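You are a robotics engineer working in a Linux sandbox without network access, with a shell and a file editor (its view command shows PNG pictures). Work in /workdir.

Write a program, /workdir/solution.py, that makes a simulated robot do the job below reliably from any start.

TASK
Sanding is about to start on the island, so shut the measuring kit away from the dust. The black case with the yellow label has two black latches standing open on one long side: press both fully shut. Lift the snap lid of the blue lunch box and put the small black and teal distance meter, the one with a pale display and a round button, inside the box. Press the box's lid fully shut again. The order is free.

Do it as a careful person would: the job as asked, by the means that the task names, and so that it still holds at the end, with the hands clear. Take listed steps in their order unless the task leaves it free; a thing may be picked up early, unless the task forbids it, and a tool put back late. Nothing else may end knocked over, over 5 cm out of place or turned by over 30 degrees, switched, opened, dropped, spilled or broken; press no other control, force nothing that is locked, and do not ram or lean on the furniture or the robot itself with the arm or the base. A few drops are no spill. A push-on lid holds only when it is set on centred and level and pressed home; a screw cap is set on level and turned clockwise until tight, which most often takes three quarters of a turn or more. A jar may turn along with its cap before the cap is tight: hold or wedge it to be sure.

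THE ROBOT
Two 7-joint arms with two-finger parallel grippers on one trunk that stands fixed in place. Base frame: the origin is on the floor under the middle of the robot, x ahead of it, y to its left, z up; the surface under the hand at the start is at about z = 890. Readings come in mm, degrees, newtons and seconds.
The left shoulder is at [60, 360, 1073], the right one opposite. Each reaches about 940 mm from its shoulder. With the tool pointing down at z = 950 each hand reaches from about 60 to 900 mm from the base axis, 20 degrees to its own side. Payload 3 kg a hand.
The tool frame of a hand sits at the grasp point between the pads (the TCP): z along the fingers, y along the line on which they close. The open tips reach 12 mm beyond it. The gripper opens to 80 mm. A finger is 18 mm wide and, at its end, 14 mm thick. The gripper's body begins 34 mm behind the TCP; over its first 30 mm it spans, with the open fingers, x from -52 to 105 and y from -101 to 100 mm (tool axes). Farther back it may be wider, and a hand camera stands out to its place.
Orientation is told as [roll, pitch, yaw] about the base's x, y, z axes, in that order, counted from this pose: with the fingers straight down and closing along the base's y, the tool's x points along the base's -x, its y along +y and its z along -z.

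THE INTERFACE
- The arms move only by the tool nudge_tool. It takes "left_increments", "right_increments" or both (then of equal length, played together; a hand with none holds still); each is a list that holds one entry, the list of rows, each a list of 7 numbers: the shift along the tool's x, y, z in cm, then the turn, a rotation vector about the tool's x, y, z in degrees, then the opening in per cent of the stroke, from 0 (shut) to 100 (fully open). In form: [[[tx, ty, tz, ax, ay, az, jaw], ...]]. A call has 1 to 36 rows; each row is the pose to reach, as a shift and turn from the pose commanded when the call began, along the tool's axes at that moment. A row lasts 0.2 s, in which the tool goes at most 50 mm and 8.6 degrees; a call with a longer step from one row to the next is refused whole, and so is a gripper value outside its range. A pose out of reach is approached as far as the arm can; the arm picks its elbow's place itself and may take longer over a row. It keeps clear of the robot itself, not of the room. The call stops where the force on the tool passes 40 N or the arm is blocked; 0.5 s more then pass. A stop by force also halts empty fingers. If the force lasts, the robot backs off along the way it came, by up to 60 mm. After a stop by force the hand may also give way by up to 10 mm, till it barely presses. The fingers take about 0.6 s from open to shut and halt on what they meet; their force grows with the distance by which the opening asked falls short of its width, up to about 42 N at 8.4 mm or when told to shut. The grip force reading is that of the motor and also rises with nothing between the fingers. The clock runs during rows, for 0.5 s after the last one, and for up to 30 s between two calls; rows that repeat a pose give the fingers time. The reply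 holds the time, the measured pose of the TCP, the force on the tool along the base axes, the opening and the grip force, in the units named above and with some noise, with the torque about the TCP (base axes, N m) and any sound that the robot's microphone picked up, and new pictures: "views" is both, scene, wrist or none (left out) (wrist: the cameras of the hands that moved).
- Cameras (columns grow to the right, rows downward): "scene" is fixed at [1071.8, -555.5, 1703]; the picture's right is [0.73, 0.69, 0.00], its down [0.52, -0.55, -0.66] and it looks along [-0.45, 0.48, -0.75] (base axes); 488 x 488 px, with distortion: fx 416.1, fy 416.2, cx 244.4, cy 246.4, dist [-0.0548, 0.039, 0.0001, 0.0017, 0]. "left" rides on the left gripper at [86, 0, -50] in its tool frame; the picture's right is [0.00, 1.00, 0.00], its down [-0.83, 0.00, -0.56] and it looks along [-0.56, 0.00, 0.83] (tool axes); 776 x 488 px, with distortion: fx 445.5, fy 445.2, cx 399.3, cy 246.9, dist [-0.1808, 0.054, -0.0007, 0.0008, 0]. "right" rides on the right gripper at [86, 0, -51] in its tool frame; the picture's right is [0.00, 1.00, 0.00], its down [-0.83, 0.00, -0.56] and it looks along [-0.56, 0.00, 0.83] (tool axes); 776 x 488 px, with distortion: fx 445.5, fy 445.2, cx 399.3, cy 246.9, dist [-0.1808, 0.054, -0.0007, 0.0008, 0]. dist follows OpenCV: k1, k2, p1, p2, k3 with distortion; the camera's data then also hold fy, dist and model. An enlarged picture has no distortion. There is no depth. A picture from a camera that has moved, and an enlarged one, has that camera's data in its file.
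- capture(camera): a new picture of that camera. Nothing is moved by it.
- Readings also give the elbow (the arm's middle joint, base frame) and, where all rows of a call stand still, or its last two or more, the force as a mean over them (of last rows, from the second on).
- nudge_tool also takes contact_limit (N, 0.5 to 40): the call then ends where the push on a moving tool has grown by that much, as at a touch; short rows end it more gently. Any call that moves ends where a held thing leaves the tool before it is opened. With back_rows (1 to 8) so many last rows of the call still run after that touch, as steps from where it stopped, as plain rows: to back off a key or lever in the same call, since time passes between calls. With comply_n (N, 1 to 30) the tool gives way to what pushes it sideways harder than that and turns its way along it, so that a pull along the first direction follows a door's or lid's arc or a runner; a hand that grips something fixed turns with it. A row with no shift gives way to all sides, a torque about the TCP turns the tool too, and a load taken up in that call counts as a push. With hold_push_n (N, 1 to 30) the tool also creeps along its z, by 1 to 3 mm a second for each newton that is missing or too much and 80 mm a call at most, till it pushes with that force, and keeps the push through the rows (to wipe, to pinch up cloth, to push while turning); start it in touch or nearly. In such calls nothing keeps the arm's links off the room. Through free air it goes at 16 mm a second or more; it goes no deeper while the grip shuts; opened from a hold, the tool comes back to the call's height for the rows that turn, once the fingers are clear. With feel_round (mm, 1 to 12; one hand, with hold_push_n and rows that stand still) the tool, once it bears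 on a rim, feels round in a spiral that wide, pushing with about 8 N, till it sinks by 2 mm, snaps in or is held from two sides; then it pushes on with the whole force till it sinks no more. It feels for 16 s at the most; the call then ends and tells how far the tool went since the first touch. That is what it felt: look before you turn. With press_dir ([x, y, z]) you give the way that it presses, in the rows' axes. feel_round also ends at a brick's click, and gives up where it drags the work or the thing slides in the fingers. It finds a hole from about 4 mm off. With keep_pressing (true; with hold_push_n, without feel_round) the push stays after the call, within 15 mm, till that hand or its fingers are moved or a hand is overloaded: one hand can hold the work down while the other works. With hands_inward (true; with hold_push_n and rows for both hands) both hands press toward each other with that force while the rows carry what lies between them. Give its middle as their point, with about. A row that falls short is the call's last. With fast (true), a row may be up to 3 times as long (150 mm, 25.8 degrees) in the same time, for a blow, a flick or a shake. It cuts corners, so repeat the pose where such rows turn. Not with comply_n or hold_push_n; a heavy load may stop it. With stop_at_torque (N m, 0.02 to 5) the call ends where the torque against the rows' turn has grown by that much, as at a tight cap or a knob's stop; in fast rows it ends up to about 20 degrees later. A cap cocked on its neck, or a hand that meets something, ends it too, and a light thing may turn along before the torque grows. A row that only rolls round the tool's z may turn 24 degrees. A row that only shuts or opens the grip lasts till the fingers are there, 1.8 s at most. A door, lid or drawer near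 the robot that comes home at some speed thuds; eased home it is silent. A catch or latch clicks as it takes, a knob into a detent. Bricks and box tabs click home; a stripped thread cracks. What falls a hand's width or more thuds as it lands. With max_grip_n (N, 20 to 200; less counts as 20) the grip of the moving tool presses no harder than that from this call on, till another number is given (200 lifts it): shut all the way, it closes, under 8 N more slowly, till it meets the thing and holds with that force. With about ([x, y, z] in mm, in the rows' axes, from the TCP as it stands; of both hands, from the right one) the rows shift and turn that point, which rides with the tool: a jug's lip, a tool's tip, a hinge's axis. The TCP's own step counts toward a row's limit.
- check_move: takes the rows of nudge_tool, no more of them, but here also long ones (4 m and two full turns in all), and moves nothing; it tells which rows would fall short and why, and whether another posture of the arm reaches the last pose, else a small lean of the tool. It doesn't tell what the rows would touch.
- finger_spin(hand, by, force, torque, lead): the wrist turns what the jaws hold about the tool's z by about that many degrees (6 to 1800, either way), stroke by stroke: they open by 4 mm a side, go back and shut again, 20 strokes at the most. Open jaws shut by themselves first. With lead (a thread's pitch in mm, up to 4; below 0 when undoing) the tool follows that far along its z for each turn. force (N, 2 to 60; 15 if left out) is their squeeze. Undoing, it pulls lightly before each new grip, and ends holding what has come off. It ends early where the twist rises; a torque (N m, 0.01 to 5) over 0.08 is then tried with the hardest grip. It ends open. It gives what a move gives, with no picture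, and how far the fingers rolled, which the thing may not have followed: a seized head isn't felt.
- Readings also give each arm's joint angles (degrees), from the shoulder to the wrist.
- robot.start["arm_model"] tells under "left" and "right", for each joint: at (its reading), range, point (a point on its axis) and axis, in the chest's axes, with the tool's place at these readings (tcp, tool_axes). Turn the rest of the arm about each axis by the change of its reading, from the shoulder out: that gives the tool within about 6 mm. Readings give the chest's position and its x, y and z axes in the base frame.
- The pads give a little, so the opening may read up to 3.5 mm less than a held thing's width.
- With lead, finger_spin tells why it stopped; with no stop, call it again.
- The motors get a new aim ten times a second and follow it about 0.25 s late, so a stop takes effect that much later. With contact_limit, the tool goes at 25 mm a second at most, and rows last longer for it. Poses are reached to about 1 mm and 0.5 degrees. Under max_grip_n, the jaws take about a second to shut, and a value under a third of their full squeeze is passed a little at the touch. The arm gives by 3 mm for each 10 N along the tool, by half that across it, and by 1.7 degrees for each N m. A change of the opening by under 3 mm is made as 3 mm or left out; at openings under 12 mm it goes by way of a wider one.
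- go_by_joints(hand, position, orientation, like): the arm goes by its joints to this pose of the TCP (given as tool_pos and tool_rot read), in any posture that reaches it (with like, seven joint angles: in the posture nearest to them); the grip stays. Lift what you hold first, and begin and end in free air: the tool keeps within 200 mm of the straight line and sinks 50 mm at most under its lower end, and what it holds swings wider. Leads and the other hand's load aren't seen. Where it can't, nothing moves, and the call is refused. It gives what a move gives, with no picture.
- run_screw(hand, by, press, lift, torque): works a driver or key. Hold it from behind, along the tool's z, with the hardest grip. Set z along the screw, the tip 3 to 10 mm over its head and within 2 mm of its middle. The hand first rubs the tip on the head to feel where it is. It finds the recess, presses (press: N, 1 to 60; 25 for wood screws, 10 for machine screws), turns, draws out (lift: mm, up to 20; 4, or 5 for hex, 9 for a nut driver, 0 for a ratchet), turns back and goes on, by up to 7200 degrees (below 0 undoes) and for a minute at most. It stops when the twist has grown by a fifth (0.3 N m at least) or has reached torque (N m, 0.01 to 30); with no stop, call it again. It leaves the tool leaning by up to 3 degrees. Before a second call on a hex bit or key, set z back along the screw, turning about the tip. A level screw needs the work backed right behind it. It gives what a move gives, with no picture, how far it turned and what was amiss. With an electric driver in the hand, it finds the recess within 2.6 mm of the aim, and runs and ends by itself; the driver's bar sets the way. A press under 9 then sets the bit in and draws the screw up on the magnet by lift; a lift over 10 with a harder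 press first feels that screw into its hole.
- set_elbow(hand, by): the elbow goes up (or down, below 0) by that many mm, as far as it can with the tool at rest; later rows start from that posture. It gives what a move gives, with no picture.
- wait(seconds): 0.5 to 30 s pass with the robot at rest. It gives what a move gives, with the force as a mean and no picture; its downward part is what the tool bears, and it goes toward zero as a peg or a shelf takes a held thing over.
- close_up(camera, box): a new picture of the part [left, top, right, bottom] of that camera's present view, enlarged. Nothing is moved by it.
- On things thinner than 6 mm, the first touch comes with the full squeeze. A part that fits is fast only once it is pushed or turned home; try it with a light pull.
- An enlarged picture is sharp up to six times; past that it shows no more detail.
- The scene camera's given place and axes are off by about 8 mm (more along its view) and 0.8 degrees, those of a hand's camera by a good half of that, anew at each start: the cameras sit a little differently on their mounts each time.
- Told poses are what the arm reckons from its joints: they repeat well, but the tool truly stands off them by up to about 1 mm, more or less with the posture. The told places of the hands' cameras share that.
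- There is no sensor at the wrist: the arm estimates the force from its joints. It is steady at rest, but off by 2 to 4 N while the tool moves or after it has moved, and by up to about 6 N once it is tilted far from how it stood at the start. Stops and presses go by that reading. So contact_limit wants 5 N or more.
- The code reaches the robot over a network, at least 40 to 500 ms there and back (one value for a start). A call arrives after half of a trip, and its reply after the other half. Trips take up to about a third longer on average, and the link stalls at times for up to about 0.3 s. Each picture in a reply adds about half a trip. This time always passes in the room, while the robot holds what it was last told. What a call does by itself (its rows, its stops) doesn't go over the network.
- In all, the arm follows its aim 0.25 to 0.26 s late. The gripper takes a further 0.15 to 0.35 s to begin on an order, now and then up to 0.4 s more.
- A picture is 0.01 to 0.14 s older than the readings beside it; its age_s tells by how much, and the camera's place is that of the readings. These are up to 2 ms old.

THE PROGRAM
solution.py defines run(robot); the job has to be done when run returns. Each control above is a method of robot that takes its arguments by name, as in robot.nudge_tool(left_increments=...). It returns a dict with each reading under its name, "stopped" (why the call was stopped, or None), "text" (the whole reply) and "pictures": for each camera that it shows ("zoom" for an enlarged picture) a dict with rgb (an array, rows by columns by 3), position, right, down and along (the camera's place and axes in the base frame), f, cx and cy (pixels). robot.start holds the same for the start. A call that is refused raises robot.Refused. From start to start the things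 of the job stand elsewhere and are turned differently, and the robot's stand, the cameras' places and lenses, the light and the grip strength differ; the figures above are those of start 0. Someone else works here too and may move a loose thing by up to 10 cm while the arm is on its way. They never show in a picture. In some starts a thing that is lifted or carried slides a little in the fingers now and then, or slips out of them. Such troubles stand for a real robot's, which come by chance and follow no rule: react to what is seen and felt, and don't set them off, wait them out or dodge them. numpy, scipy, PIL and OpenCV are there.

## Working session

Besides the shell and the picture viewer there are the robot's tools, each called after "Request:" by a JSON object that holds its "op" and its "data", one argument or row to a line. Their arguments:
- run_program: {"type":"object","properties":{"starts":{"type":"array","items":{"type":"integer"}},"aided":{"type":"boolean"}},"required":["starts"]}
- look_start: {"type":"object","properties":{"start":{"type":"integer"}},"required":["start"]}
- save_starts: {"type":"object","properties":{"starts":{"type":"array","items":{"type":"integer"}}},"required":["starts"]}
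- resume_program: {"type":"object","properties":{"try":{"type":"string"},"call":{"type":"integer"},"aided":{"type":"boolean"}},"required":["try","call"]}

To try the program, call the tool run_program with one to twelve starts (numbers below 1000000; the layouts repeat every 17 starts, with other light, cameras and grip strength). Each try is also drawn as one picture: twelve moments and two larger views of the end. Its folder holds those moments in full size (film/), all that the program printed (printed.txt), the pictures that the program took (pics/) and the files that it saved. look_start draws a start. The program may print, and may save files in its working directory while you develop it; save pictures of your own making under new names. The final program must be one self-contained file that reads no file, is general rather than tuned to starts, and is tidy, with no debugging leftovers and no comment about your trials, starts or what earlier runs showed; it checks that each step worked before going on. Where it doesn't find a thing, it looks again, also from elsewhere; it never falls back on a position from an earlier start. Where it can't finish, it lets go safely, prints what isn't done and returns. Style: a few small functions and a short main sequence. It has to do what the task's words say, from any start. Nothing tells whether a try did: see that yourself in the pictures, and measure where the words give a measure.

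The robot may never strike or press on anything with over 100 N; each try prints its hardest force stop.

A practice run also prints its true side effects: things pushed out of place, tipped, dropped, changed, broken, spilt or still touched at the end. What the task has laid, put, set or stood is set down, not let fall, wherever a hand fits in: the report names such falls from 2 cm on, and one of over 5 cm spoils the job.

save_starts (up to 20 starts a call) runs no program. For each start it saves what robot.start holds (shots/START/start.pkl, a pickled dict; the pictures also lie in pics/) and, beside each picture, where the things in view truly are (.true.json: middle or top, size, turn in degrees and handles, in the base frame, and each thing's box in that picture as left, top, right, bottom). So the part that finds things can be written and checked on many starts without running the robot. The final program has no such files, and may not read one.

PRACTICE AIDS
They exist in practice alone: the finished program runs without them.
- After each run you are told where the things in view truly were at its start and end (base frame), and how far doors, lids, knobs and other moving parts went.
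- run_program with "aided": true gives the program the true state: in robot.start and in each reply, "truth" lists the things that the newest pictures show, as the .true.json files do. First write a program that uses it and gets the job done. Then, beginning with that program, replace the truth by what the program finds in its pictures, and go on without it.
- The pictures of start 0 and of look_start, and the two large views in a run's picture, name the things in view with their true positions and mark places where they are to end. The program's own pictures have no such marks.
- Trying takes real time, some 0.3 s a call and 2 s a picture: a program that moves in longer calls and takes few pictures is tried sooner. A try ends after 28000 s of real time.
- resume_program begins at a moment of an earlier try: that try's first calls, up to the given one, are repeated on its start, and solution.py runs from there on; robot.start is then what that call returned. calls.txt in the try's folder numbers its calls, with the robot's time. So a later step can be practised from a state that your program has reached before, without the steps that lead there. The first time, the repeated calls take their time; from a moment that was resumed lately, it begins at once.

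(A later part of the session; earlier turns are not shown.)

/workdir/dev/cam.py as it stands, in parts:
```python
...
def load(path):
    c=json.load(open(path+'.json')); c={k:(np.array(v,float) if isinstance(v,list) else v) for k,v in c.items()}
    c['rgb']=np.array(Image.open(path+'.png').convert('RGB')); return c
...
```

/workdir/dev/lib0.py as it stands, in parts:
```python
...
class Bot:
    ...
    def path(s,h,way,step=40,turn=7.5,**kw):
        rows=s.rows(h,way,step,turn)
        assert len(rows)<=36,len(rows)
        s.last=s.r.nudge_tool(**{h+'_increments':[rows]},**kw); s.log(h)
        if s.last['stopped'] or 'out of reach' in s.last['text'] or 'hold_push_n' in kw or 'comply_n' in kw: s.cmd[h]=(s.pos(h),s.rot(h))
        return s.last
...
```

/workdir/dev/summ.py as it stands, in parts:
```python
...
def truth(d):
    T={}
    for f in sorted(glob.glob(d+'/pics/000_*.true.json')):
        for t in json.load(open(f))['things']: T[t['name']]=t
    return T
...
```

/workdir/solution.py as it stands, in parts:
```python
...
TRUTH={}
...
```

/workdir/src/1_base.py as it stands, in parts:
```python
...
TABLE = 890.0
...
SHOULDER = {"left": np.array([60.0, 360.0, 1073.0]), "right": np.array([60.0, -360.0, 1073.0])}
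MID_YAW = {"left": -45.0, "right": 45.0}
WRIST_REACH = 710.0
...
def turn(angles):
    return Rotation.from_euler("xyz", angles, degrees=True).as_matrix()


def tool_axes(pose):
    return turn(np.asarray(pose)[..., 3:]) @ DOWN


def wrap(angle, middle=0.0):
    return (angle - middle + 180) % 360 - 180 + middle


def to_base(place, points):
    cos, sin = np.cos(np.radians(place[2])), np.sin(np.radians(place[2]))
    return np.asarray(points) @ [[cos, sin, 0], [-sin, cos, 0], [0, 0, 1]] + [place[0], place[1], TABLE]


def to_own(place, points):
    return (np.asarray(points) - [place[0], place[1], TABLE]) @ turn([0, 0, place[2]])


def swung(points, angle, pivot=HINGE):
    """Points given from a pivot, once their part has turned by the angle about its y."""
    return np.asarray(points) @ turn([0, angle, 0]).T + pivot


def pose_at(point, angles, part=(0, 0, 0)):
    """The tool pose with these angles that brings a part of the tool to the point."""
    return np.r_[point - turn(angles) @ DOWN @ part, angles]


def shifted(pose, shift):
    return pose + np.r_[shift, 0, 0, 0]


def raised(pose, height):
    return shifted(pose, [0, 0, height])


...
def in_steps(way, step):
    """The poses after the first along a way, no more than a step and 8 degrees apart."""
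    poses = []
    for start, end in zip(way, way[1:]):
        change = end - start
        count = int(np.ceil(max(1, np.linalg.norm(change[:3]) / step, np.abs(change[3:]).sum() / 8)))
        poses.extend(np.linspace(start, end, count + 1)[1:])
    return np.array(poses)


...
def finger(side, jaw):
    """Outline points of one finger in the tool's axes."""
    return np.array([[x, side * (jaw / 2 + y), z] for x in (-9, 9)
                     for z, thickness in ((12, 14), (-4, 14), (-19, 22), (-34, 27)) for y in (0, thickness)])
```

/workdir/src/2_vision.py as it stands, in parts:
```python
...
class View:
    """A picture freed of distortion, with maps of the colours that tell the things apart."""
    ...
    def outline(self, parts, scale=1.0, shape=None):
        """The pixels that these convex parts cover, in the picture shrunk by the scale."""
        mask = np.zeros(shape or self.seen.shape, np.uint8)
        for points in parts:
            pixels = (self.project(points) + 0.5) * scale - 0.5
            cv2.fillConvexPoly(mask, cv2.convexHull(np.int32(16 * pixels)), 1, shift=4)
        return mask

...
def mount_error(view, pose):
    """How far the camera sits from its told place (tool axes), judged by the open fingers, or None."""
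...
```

```bash
cd /workdir && cat dev/lib1.py && cat dev/e6.py && cat dev/e5.py && cat dev/summ.py dev/cam.py dev/mont.py && ls runs
```

```text
import numpy as np, cv2, pickle
from scipy.spatial.transform import Rotation
TABLE=890.
DOWN=np.diag([-1.,1.,-1.])
def turn(roll,pitch,yaw): return Rotation.from_euler('xyz',[roll,pitch,yaw],degrees=True).as_matrix()
def axes(pose): return turn(*pose[3:])@DOWN
def wrap(a,mid=0): return (a-mid+180)%360-180+mid
def pose_at(point,angles,part=(0,0,0)): return np.r_[point-turn(*angles)@DOWN@np.array(part,float),angles]
def spot(thing,local): return turn(0,0,thing[2])@np.array(local,float)+[thing[0],thing[1],TABLE]
def on_lid(box,angle,local): return spot(box,turn(0,angle,0)@np.array(local,float)+[71,0,44])
LOG=[]
def log(*a):
    LOG.append(' '.join(str(x) for x in a)); open('log.txt','w').write('\n'.join(LOG)+'\n')
class Arm:
    def __init__(s,robot,side):
        s.robot,s.side,s.reply=robot,side,robot.start; s.mid=45 if side=='right' else -45
        s.aim=s.pose(); s.jaw=s.reply[side+'_gripper_width']
    def pose(s):
        p=np.r_[s.reply[s.side+'_tool_pos'],s.reply[s.side+'_tool_rot']]; p[5]=wrap(p[5],s.mid); return p
    def move(s,*way,step=40,jaw=None,**kw):
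        if jaw is not None: s.jaw=min(80,jaw)
        P=[s.aim]
        for g in way or [s.aim]:
            d=np.asarray(g,float)-P[-1]; a=P[-1]
            n=int(max(1,np.ceil(np.linalg.norm(d[:3])/step),np.ceil(np.abs(d[3:]).sum()/8)))
            P+=[a+d*k/n for k in range(1,n+1)]
        P=P[1:]
        while P:
            part,P=P[:36],P[36:]; R=axes(s.aim)
            rows=[[*(R.T@(p[:3]-s.aim[:3])/10),*Rotation.from_matrix(R.T@axes(p)).as_rotvec(degrees=True),s.jaw/.8] for p in part]
            L=s.reply=s.robot.nudge_tool(**{s.side+'_increments':[np.array(rows).tolist()]},**kw); h=s.side
            extra=[l for l in L['text'].split('\n') if not l.startswith(('left_','right_','clock','chest')) and 'allow a turn' not in l]
            log('t',L['clock'],h,L[h+'_tool_pos'],L[h+'_tool_rot'],'F',L[h+'_wrist_force'],'w',L[h+'_gripper_width'],L[h+'_finger_force'],'stop',L['stopped'],extra, 'J',np.round(L[h+'_joint angles']).astype(int).tolist())
            if kw.get('views'): note(L)
            s.aim=part[-1]
            if L['stopped'] or np.linalg.norm(s.pose()[:3]-s.aim[:3])>2.5: s.aim=s.pose()
            if L['stopped'] or 'out of reach' in L['text']: return False
        return True
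TRUTH={}
def note(r):
    for t in r.get('truth',[]): TRUTH[t['name']]=t
    T=TRUTH
    log('      box',np.round(box_now(),1),T['lunch box']['centre'][2],T['lunch box']['tilt'],'lid',T['lunch box lid']['now'],'meter',T['distance meter']['centre'],T['distance meter']['yaw'],T['distance meter']['tilt'])
def box_now():
    t=TRUTH['lunch box']; return np.array([*t['centre'][:2],wrap(t['yaw']+90)])
def meter_now():
    t=TRUTH['distance meter']; return np.array([*t['centre'][:2],t['yaw']])
def up(p,dz): return p+[0,0,dz,0,0,0]
def lip(box,th,out=0):
    al=np.interp(th,[5,65],[20,98])
    return pose_at(on_lid(box,th,[-144-out,0,6]),[0,th-al,box[2]],[-6,0,9])
def run(robot):
    A=Arm(robot,'right'); Lf=Arm(robot,'left'); note(robot.start)
    Lf.move([500,400,1250,0,0,0])
    # drag
    for k in range(3):
        box=box_now(); az=np.degrees(np.arctan2(box[1]+360,box[0]-60))
        p=pose_at(spot(box,[0,0,75]),[0,-25,az],[9,0,12])
        A.move(up(p,60),views='scene')
        if np.linalg.norm(box_now()-box)<3: break
    A.move(up(p,-10),step=5,contact_limit=6,views='both')
    d=-turn(0,0,az)@[70,0,0]
    A.move(A.aim+[*d,0,0,0],step=5,hold_push_n=6,press_dir=(axes(A.aim).T@[0,0,-1]).tolist(),views='both')
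    A.aim=A.pose(); A.move(up(A.aim,60),views='both')
    for k in range(3):
        box=box_now()
        A.move(up(lip(box,0,15),70)); A.move(lip(box,0,15),step=10,contact_limit=10,views='wrist')
        if np.linalg.norm(box_now()-box)<3: break
        A.move(up(A.aim,70),views='both')
    A.move(lip(box,0,-4),step=3); A.move(jaw=68,views='wrist')
    box[:2]=spot(box,[3.5,0,0])[:2]
    A.move(*[lip(box,t) for t in range(2,41,2)],views='both')
    A.move(*[lip(box,t) for t in range(42,83,2)],views='both')
    A.move(jaw=80,views='both')
    A.move(up(A.aim,30)+[*(turn(0,0,box[2])@[-60,0,0]),0,0,0],views='both')
    for k in range(3):
        m=meter_now(); yaw=wrap(m[2]*2)/2
        g=np.r_[spot(m,[0,0,24]),0,0,yaw]
        A.move(up(g,215)); A.move(up(g,60)); A.move(g,step=10,contact_limit=10,views='wrist')
        if np.linalg.norm(meter_now()-m)<3: break
        A.move(up(A.aim,100),views='both')
    A.move(jaw=0,views='wrist'); A.move(up(g,100),views='both')
    box=box_now(); yaw=wrap((box[2]+90)*2,60)/2
    q=np.r_[spot(box,[-6,0,26]),0,0,yaw]
    A.move(up(q,100),views='both')
    A.move(up(q,30),step=10,contact_limit=8,views='both')
    A.move(up(q,-4),step=3,contact_limit=6,views='both')
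    A.move(jaw=65,views='both'); A.move(up(q,60),step=10,views='both'); A.move(up(q,170),jaw=80,views='both')
    box=box_now(); sg=1 if wrap(yaw-box[2])>0 else -1
    def cage(point,tilt,part): return pose_at(point,[-tilt*sg,0,yaw],[0,part[0]*-sg,part[1]])
    rear=lambda th,r,t: cage(on_lid(box,th,[-r,0,t]),20,(40,12))
    A.move(rear(105,165,40),views='both')
    A.move(rear(105,120,38),step=10,contact_limit=8,views='both')
    A.move(*[rear(t,120,31) for t in range(103,80,-3)],views='both')
    A.move(*[rear(t,120,31) for t in range(79,62,-3)],views='both')
    front=lambda th,out=0: cage(on_lid(box,th,[-146-out,0,0]),np.interp(th,[20,55],[35,22]),(-40,-2))
    A.move(*[front(t) for t in range(52,29,-3)],views='both')
    A.move(*[front(t) for t in range(27,9,-3)],views='both')
    A.move(front(10,25),step=2,views='both')
    A.move(up(A.aim,60),jaw=0,views='both')
    p=np.r_[spot(box,[-45,0,75+12]),0,0,yaw]
    A.move(up(p,25)); A.move(up(p,-10),step=2,contact_limit=10,views='both')
    A.move(up(p,100),jaw=80,views='both')
def run(robot):
    b=Bot(robot); h='left'
    T=things(robot.start); N=('laser case','laser case left latch','laser case right latch')
    v=np.array([1.,0,0]); u=np.array([0,-1.,0]); R=tilted(u,v,-30); C=np.array([-9,0,12.])
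    for n in N[1:]:
        pv=np.array(T[n]['pivot'])
        def at(a,r=30,off=0): 
            a=np.radians(a); return pv+r*(-v*np.sin(a)+Z*np.cos(a))-v*off-R@C
        p=at(100)-v*25
        b.go(h,p+Z*100,R,0)
        b.go(h,p,R,step=20,views='wrist'); show(b.last,N)
        b.path(h,[(at(100),R,None)]+[(at(a),R,None) for a in range(90,15,-10)],step=5,views='both'); show(b.last,N)
        b.go(h,at(0,32,-10),step=1.5,contact_limit=8,views='both'); show(b.last,N)
        b.go(h,at(0,32,-10),step=1.,contact_limit=8,views='both'); show(b.last,N)
        b.go(h,at(0,32,50)+Z*40,None,100,views='both'); show(b.last,N)
import json,pickle,sys,glob,numpy as np
def truth(d):
    T={}
    for f in sorted(glob.glob(d+'/pics/000_*.true.json')):
        for t in json.load(open(f))['things']: T[t['name']]=t
    return T
if __name__=='__main__':
  for i in map(int,sys.argv[1:]):
    T=truth(f'shots/{i}')
    s=pickle.load(open(f'shots/{i}/start.pkl','rb'))
    print('==',i,s['left_tool_pos'],s['right_tool_pos'],s['left_tool_rot'],s['chest position'], s['pictures']['scene']['position'])
    for n in sorted(T):
        t=T[n]; print('   ',n,{k:v for k,v in t.items() if k not in('name','box','moves','tilt')})
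import json,numpy as np,cv2
from PIL import Image
def load(path):
    c=json.load(open(path+'.json')); c={k:(np.array(v,float) if isinstance(v,list) else v) for k,v in c.items()}
    c['rgb']=np.array(Image.open(path+'.png').convert('RGB')); return c
def K(c): return np.array([[c['f'],0,c['cx']],[0,c.get('fy',c['f']),c['cy']],[0,0,1.]])
def D(c): return np.array(c.get('dist',np.zeros(5)),float)
def A(c): return np.array([c['right'],c['down'],c['along']])
def rays(c,uv):
    n=cv2.undistortPointsIter(np.array(uv,float).reshape(-1,1,2),K(c),D(c),None,None,(3,50,1e-9)).reshape(-1,2)
    d=np.c_[n,np.ones(len(n))]@A(c); return d/np.linalg.norm(d,axis=1,keepdims=True)
def proj(c,P):
    q=(np.array(P,float).reshape(-1,3)-c['position'])@A(c).T
    return cv2.projectPoints(q,np.zeros(3),np.zeros(3),K(c),D(c))[0].reshape(-1,2)
def onplane(c,uv,p0,n):
    d=rays(c,uv); n=np.array(n,float); t=((np.array(p0)-c['position'])@n)/(d@n); return c['position']+d*t[:,None]
def tri(obs):
    M=np.zeros((3,3)); b=np.zeros(3)
    for c,uv in obs:
        d=rays(c,[uv])[0]; Q=np.eye(3)-np.outer(d,d); M+=Q; b+=Q@c['position']
    return np.linalg.solve(M,b)
import sys
from PIL import Image, ImageDraw
# usage: mont.py out cols width [-r] files...
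out,cols,w=sys.argv[1],int(sys.argv[2]),int(sys.argv[3]); fs=sys.argv[4:]
rot=False; gam=1
while fs[0].startswith('-'):
    if fs[0]=='-r': rot=True
    if fs[0]=='-g': gam=.6
    fs=fs[1:]
ims=[Image.open(f).convert('RGB') for f in fs]
ims=[i.resize((w,int(i.height*w/i.width)),Image.LANCZOS) for i in ims]
if gam!=1: ims=[i.point(lambda v:255*(v/255)**gam) for i in ims]
if rot: ims=[i.rotate(180) for i in ims]
h=max(i.height for i in ims); rows=-(-len(ims)//cols)
W=Image.new('RGB',(w*cols,h*rows))
for k,(i,f) in enumerate(zip(ims,fs)):
    ImageDraw.Draw(i).text((3,3),'/'.join(f.split('/')[-3:]).replace('pics/',''),fill=(255,0,0))
    W.paste(i,(w*(k%cols),h*(k//cols)))
W.save(out)
002_start0
003_start0
004_start0
005_start0
006_start0
007_start4
008_start0
009_start10
```

```bash
cd /workdir && python dev/summ.py 0 5 | cut -c1-330; ls runs/002_start0/pics | head -60; ls runs/009_start10; python dev/mont.py dev/m.png 3 600 start0/pics/000_scene.png start0/pics/000_left.png start0/pics/000_right.png
```

```text
== 0 [594.8, 255.8, 1264.6] [577.8, -338.5, 1296.7] [0.0, 0.0, 0.0] [0.0, 0.2, 1072.9] [1071.8 -555.5 1703. ]
    distance meter {'centre': [685.0, -104.0, 906.0], 'size': [125.0, 55.0, 32.0], 'yaw': 66.0, 'foot_top_z': [890.0, 922.0]}
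    laser case {'centre': [836.0, 140.0, 922.0], 'size': [270.0, 228.0, 65.0], 'yaw': -90.0, 'foot_top_z': [890.0, 955.0]}
    laser case left latch {'centre': [723.0, 221.0, 942.0], 'handles': [[705.0, 221.0, 948.0]], 'axis': [0.0, -1.0, 0.0], 'pivot': [742.0, 221.0, 935.0], 'now': 70.0, 'shut_open': [0.0, 70.0]}
    laser case lid {'centre': [850.0, 140.0, 986.0], 'handles': [[750.0, 140.0, 975.0]], 'axis': [0.0, 1.0, 0.0], 'pivot': [953.0, 140.0, 955.0], 'now': -0.0, 'shut_open': [0.0, 105.0]}
    laser case right latch {'centre': [723.0, 59.0, 942.0], 'handles': [[705.0, 59.0, 948.0]], 'axis': [0.0, -1.0, 0.0], 'pivot': [742.0, 59.0, 935.0], 'now': 70.0, 'shut_open': [0.0, 70.0]}
    lunch box {'centre': [773.0, -325.0, 911.0], 'size': [210.0, 138.0, 43.0], 'yaw': -88.0, 'foot_top_z': [890.0, 933.0]}
    lunch box lid {'centre': [770.0, -325.0, 957.0], 'handles': [[701.0, -328.0, 940.0]], 'axis': [-0.04, 1.0, 0.0], 'pivot': [844.0, -322.0, 934.0], 'now': -0.0, 'shut_open': [0.0, 105.0]}
== 5 [517.0, 283.1, 1259.3] [600.6, -227.6, 1266.4] [-0.1, 0.0, 0.1] [0.0, 0.1, 1073.1] [ 953.1 -451.3 1772.6]
    distance meter {'centre': [613.0, -215.0, 906.0], 'size': [125.0, 55.0, 32.0], 'yaw': 18.0, 'foot_top_z': [890.0, 922.0]}
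    distance meter measure button {'centre': [641.0, -206.0, 926.0], 'handles': [[641.0, -206.0, 930.0]], 'axis': [0.0, 0.0, -1.0], 'now': -0.0, 'shut_open': [0.0, 4.0]}
    laser case left latch {'centre': [673.0, 271.0, 942.0], 'handles': [[655.0, 271.0, 948.0]], 'axis': [0.0, -1.0, 0.0], 'pivot': [693.0, 271.0, 935.0], 'now': 70.0, 'shut_open': [0.0, 70.0]}
    laser case lid {'centre': [800.0, 190.0, 986.0], 'handles': [[700.0, 190.0, 975.0]], 'axis': [0.0, 1.0, 0.0], 'pivot': [903.0, 190.0, 955.0], 'now': -0.0, 'shut_open': [0.0, 105.0]}
    laser case right latch {'centre': [673.0, 109.0, 942.0], 'handles': [[655.0, 109.0, 948.0]], 'axis': [0.0, -1.0, 0.0], 'pivot': [693.0, 109.0, 935.0], 'now': 70.0, 'shut_open': [0.0, 70.0]}
    lunch box {'centre': [796.0, -188.0, 911.0], 'size': [210.0, 138.0, 43.0], 'yaw': -108.0, 'foot_top_z': [890.0, 933.0]}
    lunch box lid {'centre': [793.0, -187.0, 957.0], 'handles': [[727.0, -166.0, 940.0]], 'axis': [0.3, 0.95, 0.0], 'pivot': [864.0, -210.0, 934.0], 'now': -0.0, 'shut_open': [0.0, 105.0]}
000_left.json
000_left.png
000_right.json
000_right.png
000_scene.json
000_scene.png
001_right.json
001_right.png
002_zoom.json
002_zoom.png
003_right.json
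003_right.png
005_zoom.json
005_zoom.png
006_right.json
006_right.png
007_zoom.json
007_zoom.png
011_right.json
011_right.png
012_zoom.json
012_zoom.png
016_right.json
016_right.png
017_zoom.json
017_zoom.png
019_left.json
019_left.png
022_left.json
022_left.png
023_zoom.json
023_zoom.png
calls.txt
film
film.png
log.txt
pics
printed.txt
solution.py
```

View /workdir/dev/m.png

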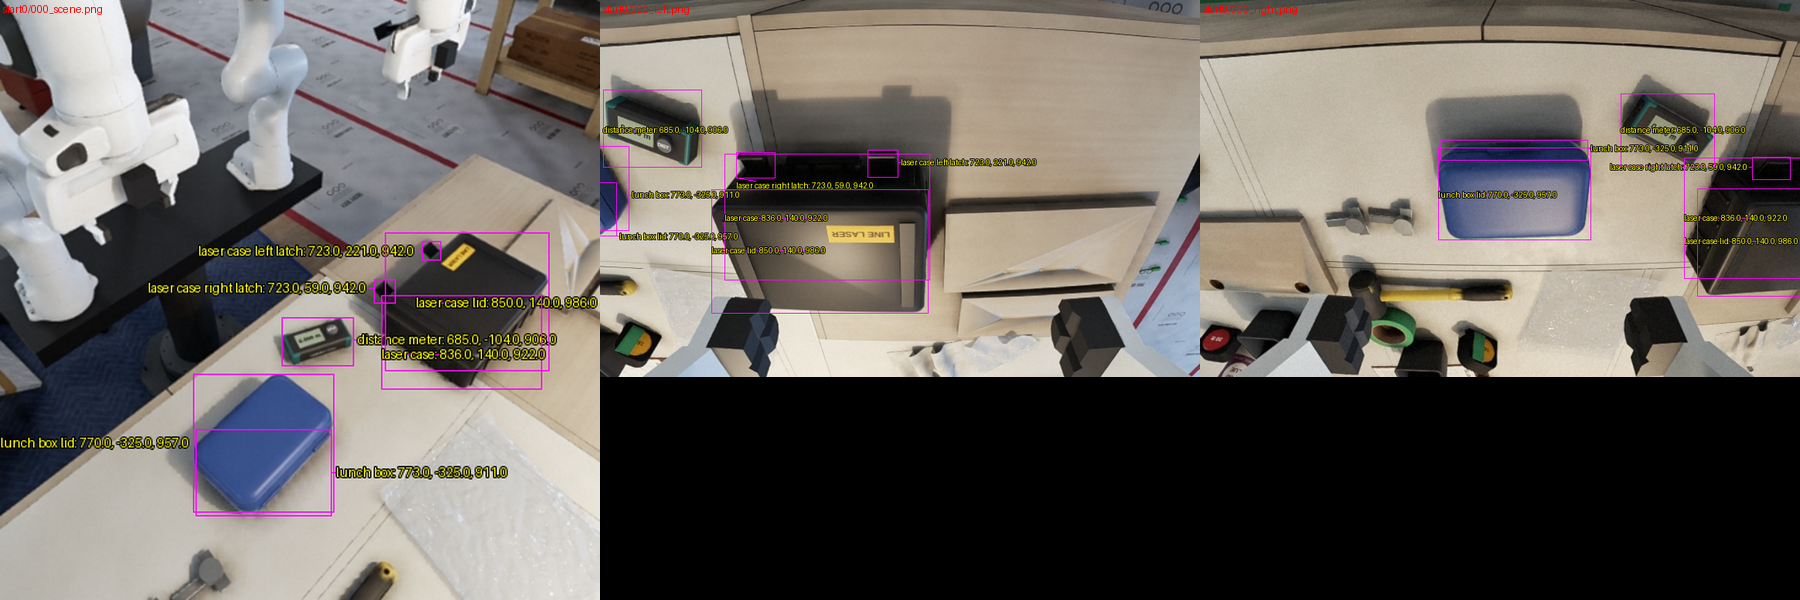

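```bash
cd /workdir && P=runs/002_start0/pics; python dev/mont.py dev/m.png 3 640 -g $P/001_right.png $P/003_right.png $P/006_right.png $P/011_right.png $P/016_right.png $P/019_left.png $P/022_left.png $P/023_zoom.png $P/017_zoom.png; ls runs/009_start10/pics | grep png | tr '\n' ' '
```

```text
000_left.png 000_right.png 000_scene.png 002_scene.png 003_right.png 003_scene.png 004_right.png 004_scene.png 005_right.png 005_scene.png 007_right.png 010_right.png 011_right.png 011_scene.png 012_right.png 012_scene.png 013_right.png 013_scene.png 014_right.png 014_scene.png 017_right.png 019_right.png 020_right.png 020_scene.png 021_right.png 021_scene.png 022_right.png 022_scene.png 023_right.png 023_scene.png 024_right.png 024_scene.png 025_right.png 025_scene.png 026_right.png 026_scene.png 027_right.png 027_scene.png 028_right.png 028_scene.png 029_right.png 029_scene.png 030_right.png 030_scene.png 031_right.png 031_scene.png 032_right.png 032_scene.png 033_right.png 033_scene.png 034_right.png 034_scene.png 036_right.png 036_scene.png 037_right.png 037_scene.png 
```

View /workdir/dev/m.png

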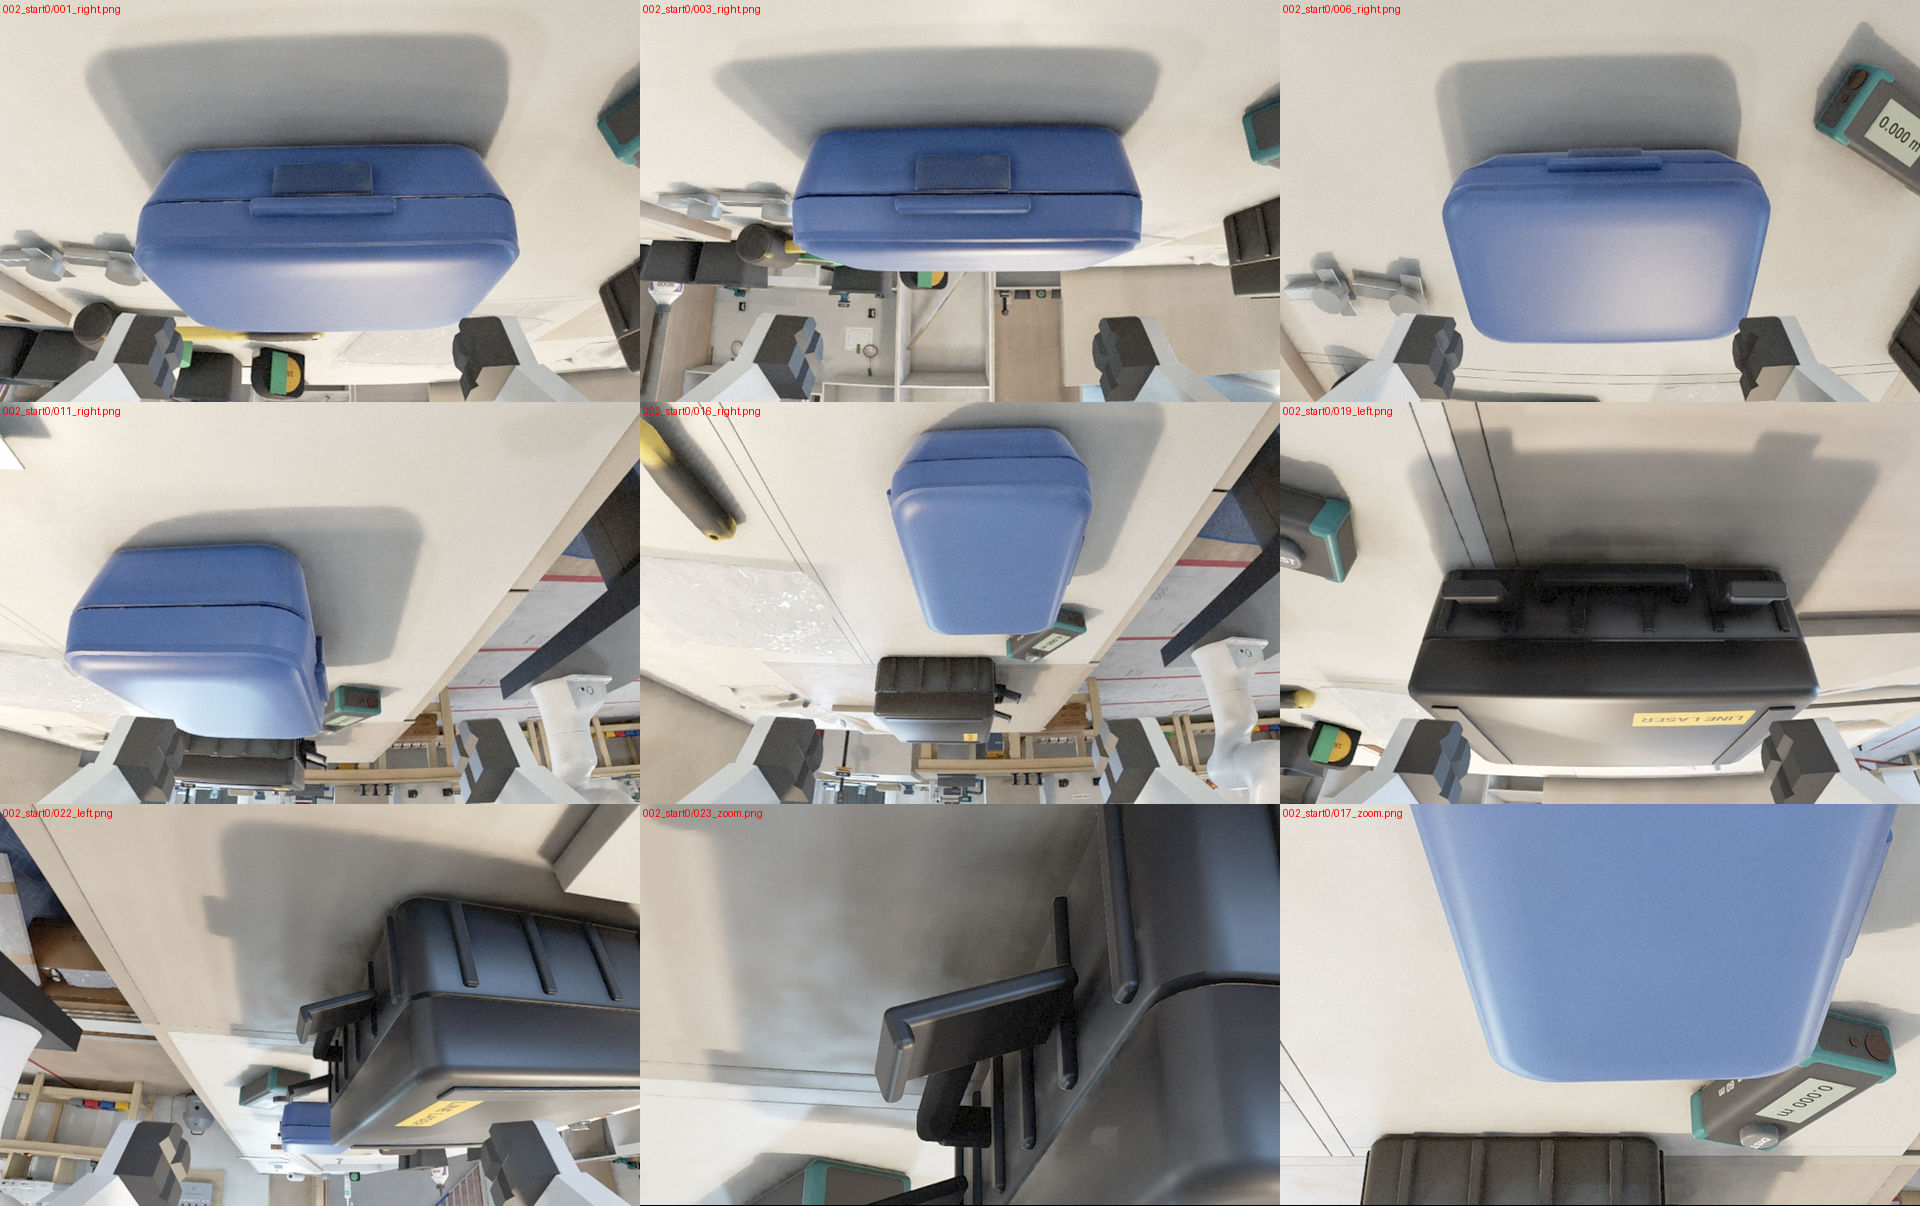

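```bash
cd /workdir && python - <<'E'
import pickle,numpy as np
s=pickle.load(open('shots/0/start.pkl','rb'))
for h in('left','right'):
    m=s['arm_model'][h]
    print(h, m if not isinstance(m,dict) else {k:(v if k!='joints' else [(j['at'],j['range']) for j in v]) for k,v in m.items()})
import sys; sys.path.insert(0,'dev')
from summ import truth
for i in range(17):
    T=truth(f'shots/{i}')
    b=T.get('lunch box'); m=T.get('distance meter'); l=T.get('laser case left latch') or T.get('laser case right latch')
    c=T.get('laser case lid')
    w=lambda a:(a+180)%360-180
    print(i,'box',b and (b['centre'][:2],w(b['yaw']+90),round(np.hypot(b['centre'][0]-60,b['centre'][1]+360))),'meter',m and (m['centre'][:2],m['yaw'],round(np.hypot(m['centre'][0]-60,m['centre'][1]+360))),'case',c and c['pivot'])
E
head -30 runs/009_start10/log.txt | cut -c1-260; tail -5 runs/009_start10/calls.txt | cut -c1-200
```

```text
left {'at': [7.85, -1.84, 3.09, 92.2, 0.08, 89.62, 10.96], 'range': [[-164.0, 164.0], [-99.0, 99.0], [-164.0, 164.0], [6.0, 174.0], [-164.0, 164.0], [-33.0, 179.0], [-209.0, 119.0]], 'point': [[60.0, 360.0, 0.0], [60.0, 360.0, 0.0], [49.9, 361.4, 315.8], [130.9, 345.7, 318.5], [508.4, 272.6, 398.6], [508.4, 272.6, 398.6], [594.8, 256.0, 291.6]], 'axis': [[0.0, 0.0, -1.0], [0.1366, 0.9906, 0.0], [0.0319, -0.0044, -0.9995], [0.1898, 0.9818, 0.0017], [-0.9818, 0.1897, 0.0063], [0.1897, 0.9818, 0.0003], [-0.0004, -0.0003, 1.0]], 'slides': [False, False, False, False, False, False, False], 'tcp': [594.9, 256.0, 191.6], 'tool_axes': [[-1.0, -0.0004, -0.0004], [-0.0004, 1.0, 0.0003], [0.0004, 0.0003, -1.0]]}
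right {'at': [4.34, -5.29, -1.82, 91.37, -0.18, 93.97, 2.51], 'range': [[-164.0, 164.0], [-99.0, 99.0], [-164.0, 164.0], [6.0, 174.0], [-164.0, 164.0], [-33.0, 179.0], [-209.0, 119.0]], 'point': [[60.0, -360.0, 0.0], [60.0, -360.0, 0.0], [30.9, -362.2, 314.7], [113.0, -358.6, 322.3], [490.1, -342.3, 430.8], [490.1, -342.3, 430.8], [578.0, -338.4, 323.7]], 'axis': [[0.0, 0.0, 1.0], [-0.0756, 0.9971, 0.0], [-0.0919, -0.007, 0.9957], [-0.0441, 0.999, 0.0029], [0.9967, 0.0438, 0.0683], [-0.0439, 0.999, -0.0003], [-0.0009, -0.0003, -1.0]], 'slides': [False, False, False, False, False, False, False], 'tcp': [577.9, -338.5, 223.7], 'tool_axes': [[-1.0, -0.0001, 0.0009], [-0.0001, 1.0, -0.0003], [-0.0009, -0.0003, -1.0]]}
0 box ([773.0, -325.0], 2.0, 714) meter ([685.0, -104.0], 66.0, 675) case [953.0, 140.0, 955.0]
1 box ([699.0, -320.0], -100.0, 640) meter ([623.0, -119.0], 110.0, 612) case [903.0, 140.0, 955.0]
2 box ([624.0, -412.0], -96.0, 566) meter ([604.0, -104.0], 82.0, 601) case [903.0, 90.0, 955.0]
3 box ([779.0, -341.0], -7.0, 719) meter ([592.0, -226.0], 165.0, 549) case [903.0, 140.0, 955.0]
4 box ([661.0, -357.0], 3.0, 601) meter ([763.0, -171.0], -11.0, 728) case [903.0, 90.0, 955.0]
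5 box ([796.0, -188.0], -18.0, 756) meter ([613.0, -215.0], 18.0, 572) case [903.0, 190.0, 955.0]
6 box ([737.0, -258.0], 56.0, 685) meter ([625.0, -26.0], -32.0, 656) case None
7 box ([765.0, -287.0], 53.0, 709) meter ([562.0, -178.0], 60.0, 534) case [903.0, 140.0, 955.0]
8 box ([709.0, -377.0], 75.0, 649) meter ([661.0, -76.0], -87.0, 665) case [903.0, 140.0, 955.0]
9 box ([788.0, -267.0], 10.0, 734) meter ([547.0, 106.0], -13.0, 674) case [903.0, 140.0, 955.0]
10 box ([792.0, -340.0], 25.0, 732) meter ([638.0, -96.0], -160.0, 635) case [953.0, 90.0, 955.0]
11 box ([772.0, -118.0], -3.0, 752) meter ([730.0, -282.0], -167.0, 675) case [903.0, 140.0, 955.0]
12 box ([756.0, -286.0], -52.0, 700) meter ([560.0, -74.0], -96.0, 576) case [903.0, 140.0, 955.0]
13 box ([775.0, -299.0], -60.0, 718) meter ([594.0, -53.0], -68.0, 616) case [903.0, 140.0, 955.0]
14 box ([788.0, -391.0], 85.0, 729) meter ([758.0, -112.0], 52.0, 741) case [903.0, 140.0, 955.0]
15 box ([639.0, -330.0], 113.0, 580) meter ([707.0, -126.0], 46.0, 688) case [903.0, 90.0, 955.0]
16 box ([665.0, -399.0], -66.0, 606) meter ([664.0, -194.0], -56.0, 626) case [903.0, 90.0, 955.0]
      box [ 792. -340.   25.] 911.0 0 lid -0.0 meter [638.0, -96.0, 906.0] -160.0 0
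t 2.8 left [500.3, 398.6, 1250.1] [0.0, 0.0, 0.0] F [1.0, -0.1, -0.9] w 80.0 0.0 stop None [] J [5, -21, -8, 114, -3, 87, -2]
t 5.1 right [794.5, -339.2, 1040.1] [0.2, -24.8, 1.4] F [1.3, -0.4, 0.5] w 80.0 0.2 stop None [] J [2, 23, -1, 100, 1, 32, 0]
      box [ 792. -340.   25.] 911.0 0 lid -0.0 meter [638.0, -96.0, 906.0] -160.0 0
t 8.6 right [794.8, -339.3, 980.0] [0.0, -25.2, 1.5] F [0.7, 0.2, 0.4] w 80.0 0.1 stop stopped in row 14 (right hand): the force on the tool changed by as much as was asked; the commanded pose now lies on the row's line, as far along as the tool got ["stopped 
      box [ 792. -340.   25.] 911.0 0 lid -0.0 meter [638.0, -96.0, 906.0] -160.0 0
t 12.3 right [726.1, -342.3, 979.9] [0.0, -25.6, 1.5] F [4.0, 0.6, 6.1] w 80.0 0.1 stop None [] J [2, 17, -1, 119, 0, 18, 0]
      box [ 728. -343.   25.] 911.0 0 lid -0.0 meter [638.0, -96.0, 906.0] -160.0 0
t 13.4 right [725.2, -342.0, 1035.8] [0.0, -25.1, 1.5] F [2.4, -0.1, -1.0] w 80.0 0.0 stop None [] J [2, 12, -1, 117, 0, 26, 0]
      box [ 727. -343.   25.] 911.0 0 lid -0.0 meter [638.0, -96.0, 906.0] -160.0 0
t 15.2 right [639.2, -384.0, 1016.5] [0.1, -20.1, 25.1] F [2.2, 0.5, 0.1] w 80.0 0.0 stop None [] J [-7, 2, 4, 130, 18, 31, -43]
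t 18.6 right [639.2, -383.5, 947.3] [0.1, -20.1, 25.1] F [2.0, 0.4, 0.6] w 80.0 0.0 stop None [] J [-7, 10, 5, 132, 23, 22, -48]
      box [ 727. -343.   25.] 911.0 0 lid -0.0 meter [638.0, -96.0, 906.0] -160.0 0
t 20.6 right [657.2, -375.7, 947.0] [0.1, -20.1, 25.0] F [0.8, 0.3, -1.2] w 80.0 0.0 stop None [] J [-6, 12, 4, 129, 21, 23, -45]
t 21.8 right [657.1, -375.6, 947.0] [0.1, -20.1, 25.0] F [1.3, 0.4, -1.2] w 69.9 7.8 stop None [] J [-6, 12, 4, 129, 21, 23, -45]
      box [ 730. -342.   25.] 911.0 0 lid -0.0 meter [638.0, -96.0, 906.0] -160.0 0
t 26.5 right [689.8, -360.5, 1037.2] [0.0, -25.2, 25.1] F [0.4, 0.5, -1.4] w 69.9 8.4 stop None [] J [-5, 7, 4, 122, 21, 30, -43]
      box [ 730. -342.   25.] 912.0 0 lid 39.9 meter [638.0, -96.0, 906.0] -160.0 0
t 31.4 right [774.0, -320.9, 1085.3] [0.0, -16.2, 24.8] F [1.6, 0.4, -1.1] w 69.8 7.2 stop None [] J [1, 21, 1, 92, 7, 52, -27]
      box [ 733. -340.   25.] 911.0 0 lid 80.8 meter [638.0, -96.0, 906.0] -160.0 0
t 32.8 right [773.8, -321.1, 1085.0] [-0.1, -15.9, 25.1] F [2.2, 0.6, -1.4] w 79.8 0.0 stop None [] J [1, 21, 1, 92, 7, 52, -27]
      box [ 733. -340.   25.] 911.0 0 lid 81.5 meter [638.0, -96.0, 906.0] -160.0 0
t 33.9 right [720.4, -346.4, 1114.1] [0.0, -16.0, 25.1] F [2.3, 1.7, -0.9] w 79.8 0.1 stop None [] J [-1, 10, 1, 103, 8, 52, -30]
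      box [ 732. -340.   25.] 911.0 0 lid 105.0 meter [638.0, -96.0, 906.0] -160.0 0
t 36.0 right [638.0, -96.1, 1129.7] [0.0, -0.1, 19.8] F [0.8, 0.5, -0.6] w 79.8 0.1 stop None [] J [16, 14, 10, 92, -2, 74, 6]
t 37.4 right [637.8, -95.9, 974.4] [0.2, 0.2, 19.9] F [1.7, -0.4, 0.3] w 79.8 0.2 stop None [] J [16, 21, 9, 105, -4, 54, 7]
t 40.4 right [637.9, -95.8, 914.3] [0.2, 0.2, 19.9] F [1.2, 0.4, -0.5] w 79.8 0.1 stop None [] J [17, 26, 9, 107, -5, 47, 8]
      box [ 732. -340.   25.] 911.0 0 lid 105.0 meter [638.0, -96.0, 906.0] -160.0 0
t 42.2 right [637.9, -95.8, 914.4] [0.2, 0.1, 19.9] F [0.3, 0.1, 1.9] w 54.8 41.4 stop None [] J [17, 26, 9, 107, -5, 47, 8]
      box [ 732. -340.   25.] 911.0 0 lid 105.0 meter [638.0, -96.0, 906.0] -160.0 0
31 73.7 s nudge_tool
32 75.3 s nudge_tool
33 77.1 s nudge_tool
34 81.0 s nudge_tool
35 82.4 s nudge_tool
```

```bash
cd /workdir && cat > src/3_arm.py <<'E'
# ---------------------------------------------------------------- moving

class Arm:
    """One arm with its hand camera. Poses are absolute; each call starts from the measured pose."""

    def __init__(self, robot, side):
        self.robot, self.side, self.reply = robot, side, robot.start
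        self.jaw, self.load, self.clicked, self.mount_errors = 80.0, None, False, []

    def reading(self, name):
        return self.reply[f"{self.side}_{name}"]

    @property
    def pose(self):
        roll, pitch, yaw = self.reading("tool_rot")
        return np.r_[self.reading("tool_pos"), roll, pitch, wrap(yaw, MID_YAW[self.side])]

    def play(self, poses, **options):
        start, axes = self.pose, tool_axes(self.pose)
        turns = Rotation.from_matrix(axes.T @ tool_axes(poses)).as_rotvec(degrees=True)
        rows = np.c_[(poses[:, :3] - start[:3]) @ axes / 10, turns, np.full(len(poses), self.jaw / 0.8)]
        self.reply = self.robot.nudge_tool(**{f"{self.side}_increments": [rows.tolist()]}, **options)
        self.clicked |= "click" in self.reply["text"]

    def move(self, *way, step=40, **options):
        """Go along the poses; False if the robot stopped before the end."""
        while len(way):
            poses = in_steps([self.pose, *way], step)
            self.play(poses[:36], **options)
            if self.reply["stopped"]:
                return False
            way = poses[36:]
        return True

    def set_jaw(self, opening):
        """Open or shut the fingers and give the width that they come to."""
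        self.jaw = opening
        self.move(self.pose)
        return self.reading("gripper_width")

    def view(self):
        """The last picture, corrected for the camera's seat and with the hand masked out."""
        view, pose, width = View(self.reply["pictures"][self.side]), self.pose, self.reading("gripper_width")
        error = mount_error(view, pose) if width > 79 else None
        if error is not None:
            self.mount_errors.append(error)
        if self.mount_errors:
            view.position += tool_axes(pose) @ np.median(self.mount_errors, axis=0)
        parts = [finger(-1, width), finger(1, width)] + ([] if self.load is None else [self.load])
        hidden = view.outline([pose[:3] + part @ tool_axes(pose).T for part in parts])
        view.seen *= 1 - cv2.dilate(hidden, np.ones((25, 25), np.uint8))
        return view

    def look(self):
        self.move(self.pose, views="wrist")
        return self.view()


def reaches(side, poses):
    """Whether the wrist and its last joint allow all these poses."""
    poses = np.atleast_2d(poses)
    along = tool_axes(poses)[..., 2]
    flange = poses[:, :3] - 207 * along - SHOULDER[side]
    sideways = np.linalg.norm(flange - along * np.sum(flange * along, 1, keepdims=True), axis=1)
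    wrist = np.sqrt(np.sum(flange * along, 1) ** 2 + (sideways - 88) ** 2)
    twist = poses[:, 5] - np.degrees(np.arctan2(flange[:, 1], flange[:, 0])) - MID_YAW[side]
    return wrist.max() < WRIST_REACH and np.abs(twist).max() < 160


def within_reach(side, pose):
    """The pose, drawn in toward the shoulder as far as it must be."""
    inward = np.r_[SHOULDER[side][:2] - pose[:2], 0]
    trials = [shifted(pose, share * inward) for share in np.arange(0, 0.5, 0.01)]
    return next((trial for trial in trials if reaches(side, trial)), pose)


def azimuth(side, point):
    return np.degrees(np.arctan2(point[1] - SHOULDER[side][1], point[0] - SHOULDER[side][0]))


E
cat > dev/overlay.py <<'E'


# ======== dev overlay
import pickle, time
LOG=[]; TRUTH={}; DUMP=[0]
def log(*a):
    LOG.append(' '.join(str(np.round(x,1).tolist()) if isinstance(x,(np.ndarray,np.floating,float)) else str(x) for x in a)); open('log.txt','w').write('\n'.join(LOG)+'\n')
def note(r):
    for t in r.get('truth',[]): TRUTH[t['name']]=t
def true_places():
    T=TRUTH; out={}
    if 'lunch box' in T: t=T['lunch box']; out['box']=np.array([*t['centre'][:2],wrap(t['yaw']+90)])
    if 'lunch box lid' in T: out['lid']=T['lunch box lid']['now']
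    if 'distance meter' in T: t=T['distance meter']; out['meter']=np.array([*t['centre'][:2],t['yaw']]); out['meter_z']=t['centre'][2]; out['meter_tilt']=t['tilt']
    for n,s in(('laser case left latch',1),('laser case right latch',-1)):
        if n in T:
            t=T[n]; a=-np.array(t['axis']); yaw=np.degrees(np.arctan2(a[1],a[0]))-90
            out['case']=np.r_[(np.array(t['pivot'])-s*81*a)[:2],yaw]; out['latch%d'%s]=t['now']
    return out
_play=Arm.play
def play(self,poses,**kw):
    _play(self,poses,**kw); L=self.reply; note(L)
    heard=[l for l in L['text'].split('\n') if 'heard' in l or 'reach' in l or 'left the' in l]
    log('t',L['clock'],self.side[0],'n',len(poses),'aim',poses[-1],'err',(self.pose-poses[-1])[:3],'F',self.reading('wrist_force'),'w',self.reading('gripper_width'),self.reading('finger_force'),'J7',self.reading('joint angles')[6],{k:v for k,v in kw.items() if k!='press_dir'} or '',(L['stopped'] or '')[:110],heard or '')
Arm.play=play
_view=Arm.view
TAG=['']
def view(self):
    v=_view(self); DUMP[0]+=1; note(self.reply)
    p=dict(self.reply['pictures'][self.side]); p['rgb']=cv2.imencode('.png',np.ascontiguousarray(p['rgb'][...,::-1]).astype(np.uint8))[1]
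    pickle.dump(dict(picture=p,pose=self.pose,width=self.reading('gripper_width'),load=self.load,truth=true_places(),side=self.side,tag=TAG[0],errors=list(self.mount_errors)),open('v%03d.pkl'%DUMP[0],'wb'))
    log('   view',DUMP[0],TAG[0],{k:np.round(x,1).tolist() for k,x in true_places().items()})
    return v
Arm.view=view
E
cat > dev/collect.py <<'E'
def cam_pose(point,height,back,yaw,side_off=0,pitch=0):
    cam=point+turn([0,0,yaw])@[-back,side_off,0]; cam[2]=TABLE+height
    return pose_at(cam,[0,pitch,yaw],[86,0,-50])
def lip(box,th,out=0):
    al=np.interp(th,[5,65],[20,98])
    return pose_at(to_base(box,swung([-144-out,0,6],th)),[0,th-al,box[2]],[-6,0,9])
def hop(A,p,tag,h=225):
    p=within_reach(A.side,p); a=A.pose.copy(); b=p.copy(); a[2]=max(a[2],TABLE+h); b[2]=max(b[2],TABLE+h)
    A.move(within_reach(A.side,a),within_reach(A.side,b),p); TAG[0]=tag; A.look()
def run(robot):
    R,L=Arm(robot,'right'),Arm(robot,'left'); note(robot.start)
    TAG[0]='start'; R.view(); L.view()
    hop(L,np.array([500,400,1250.,0,0,0]),'park')
    hop(R,np.array([600,-230,1250.,0,0,10]),'survey')
    tp=true_places
    b=tp()['box']; az=azimuth('right',b)
    hop(R,cam_pose(to_base(b,[0,0,0]),280,170,az),'box_az')
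    b=tp()['box']; yaw=wrap(2*(b[2]+90),2*(az+20))/2
    for s in(-1,1): hop(R,cam_pose(to_base(b,[0,0,0]),250,150,yaw,69*s),'box_along',200)
    b=tp()['box']; yaw=wrap(2*b[2],2*(az+20))/2
    hop(R,cam_pose(to_base(b,[0,0,0]),200,190,yaw),'box_face',200)
    b=tp()['box']
    hop(R,raised(lip(b,0,15),80),'box_hover',200)
    m=tp()['meter']; az=azimuth('right',m)
    hop(R,cam_pose(to_base(m,[0,0,0]),280,150,az),'meter_az')
    m=tp()['meter']; yaw=wrap(2*m[2],2*az)/2
    hop(R,np.r_[to_base(m,[0,0,125]),0,0,yaw],'meter_hover')
    m=tp()['meter']; b=tp()['box']; c=tp().get('case')
    p=np.r_[to_base(m,[0,0,62]),0,0,yaw]
    if c is None or to_own(c,p[:3])[0]<-150 or abs(to_own(c,p[:3])[1])>250: hop(R,p,'meter_near',0)
    hop(R,np.array([480,-420,1250.,0,0,0]),'park')
    hop(L,np.array([600,200,1250.,0,0,-10]),'survey')
    c=tp()['case']
    hop(L,cam_pose(to_base(c,[0,0,0]),330,100,c[2]),'case_top')
    c=tp()['case']
    hop(L,cam_pose(to_base(c,[0,0,0]),260,70,c[2],81),'case_latch',200)
    c=tp()['case']
    hop(L,cam_pose(to_base(c,[0,0,0]),260,190,c[2]-90,-30),'case_along',200)
    c=tp()['case']
    hop(L,pose_at(to_base(c,[-55,81,130]),[0,-30,c[2]],[-9,0,12]),'case_hover',200)
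    hop(L,np.array([500,400,1250.,0,0,0]),'park')
E
cat > dev/build.sh <<'E'
#!/bin/bash
cd /workdir; cat src/*.py "$@" > solution.py; python -c "import ast;ast.parse(open('solution.py').read())" && wc -l solution.py
E
chmod +x dev/build.sh
python - <<'E'
import re
s=open('/workdir/src/1_base.py').read()
s=s.replace("np.abs(change[3:]).sum() / 8)","np.abs(change[3:]).sum() / 7.5)").replace("no more than a step and 8 degrees apart","no more than a step and 7.5 degrees apart")
open('/workdir/src/1_base.py','w').write(s)
E
tail -c 200 src/2_vision.py | cat -A | tail -4; dev/build.sh dev/overlay.py dev/collect.py
```

```text
        places = sorted(map(match.climb, places), key=match.score, reverse=True)[:max(2, len(places) // 3)]$
    return places[0], match.shares(places[0]), match.score(places[0])$
$
$
419 solution.py
```

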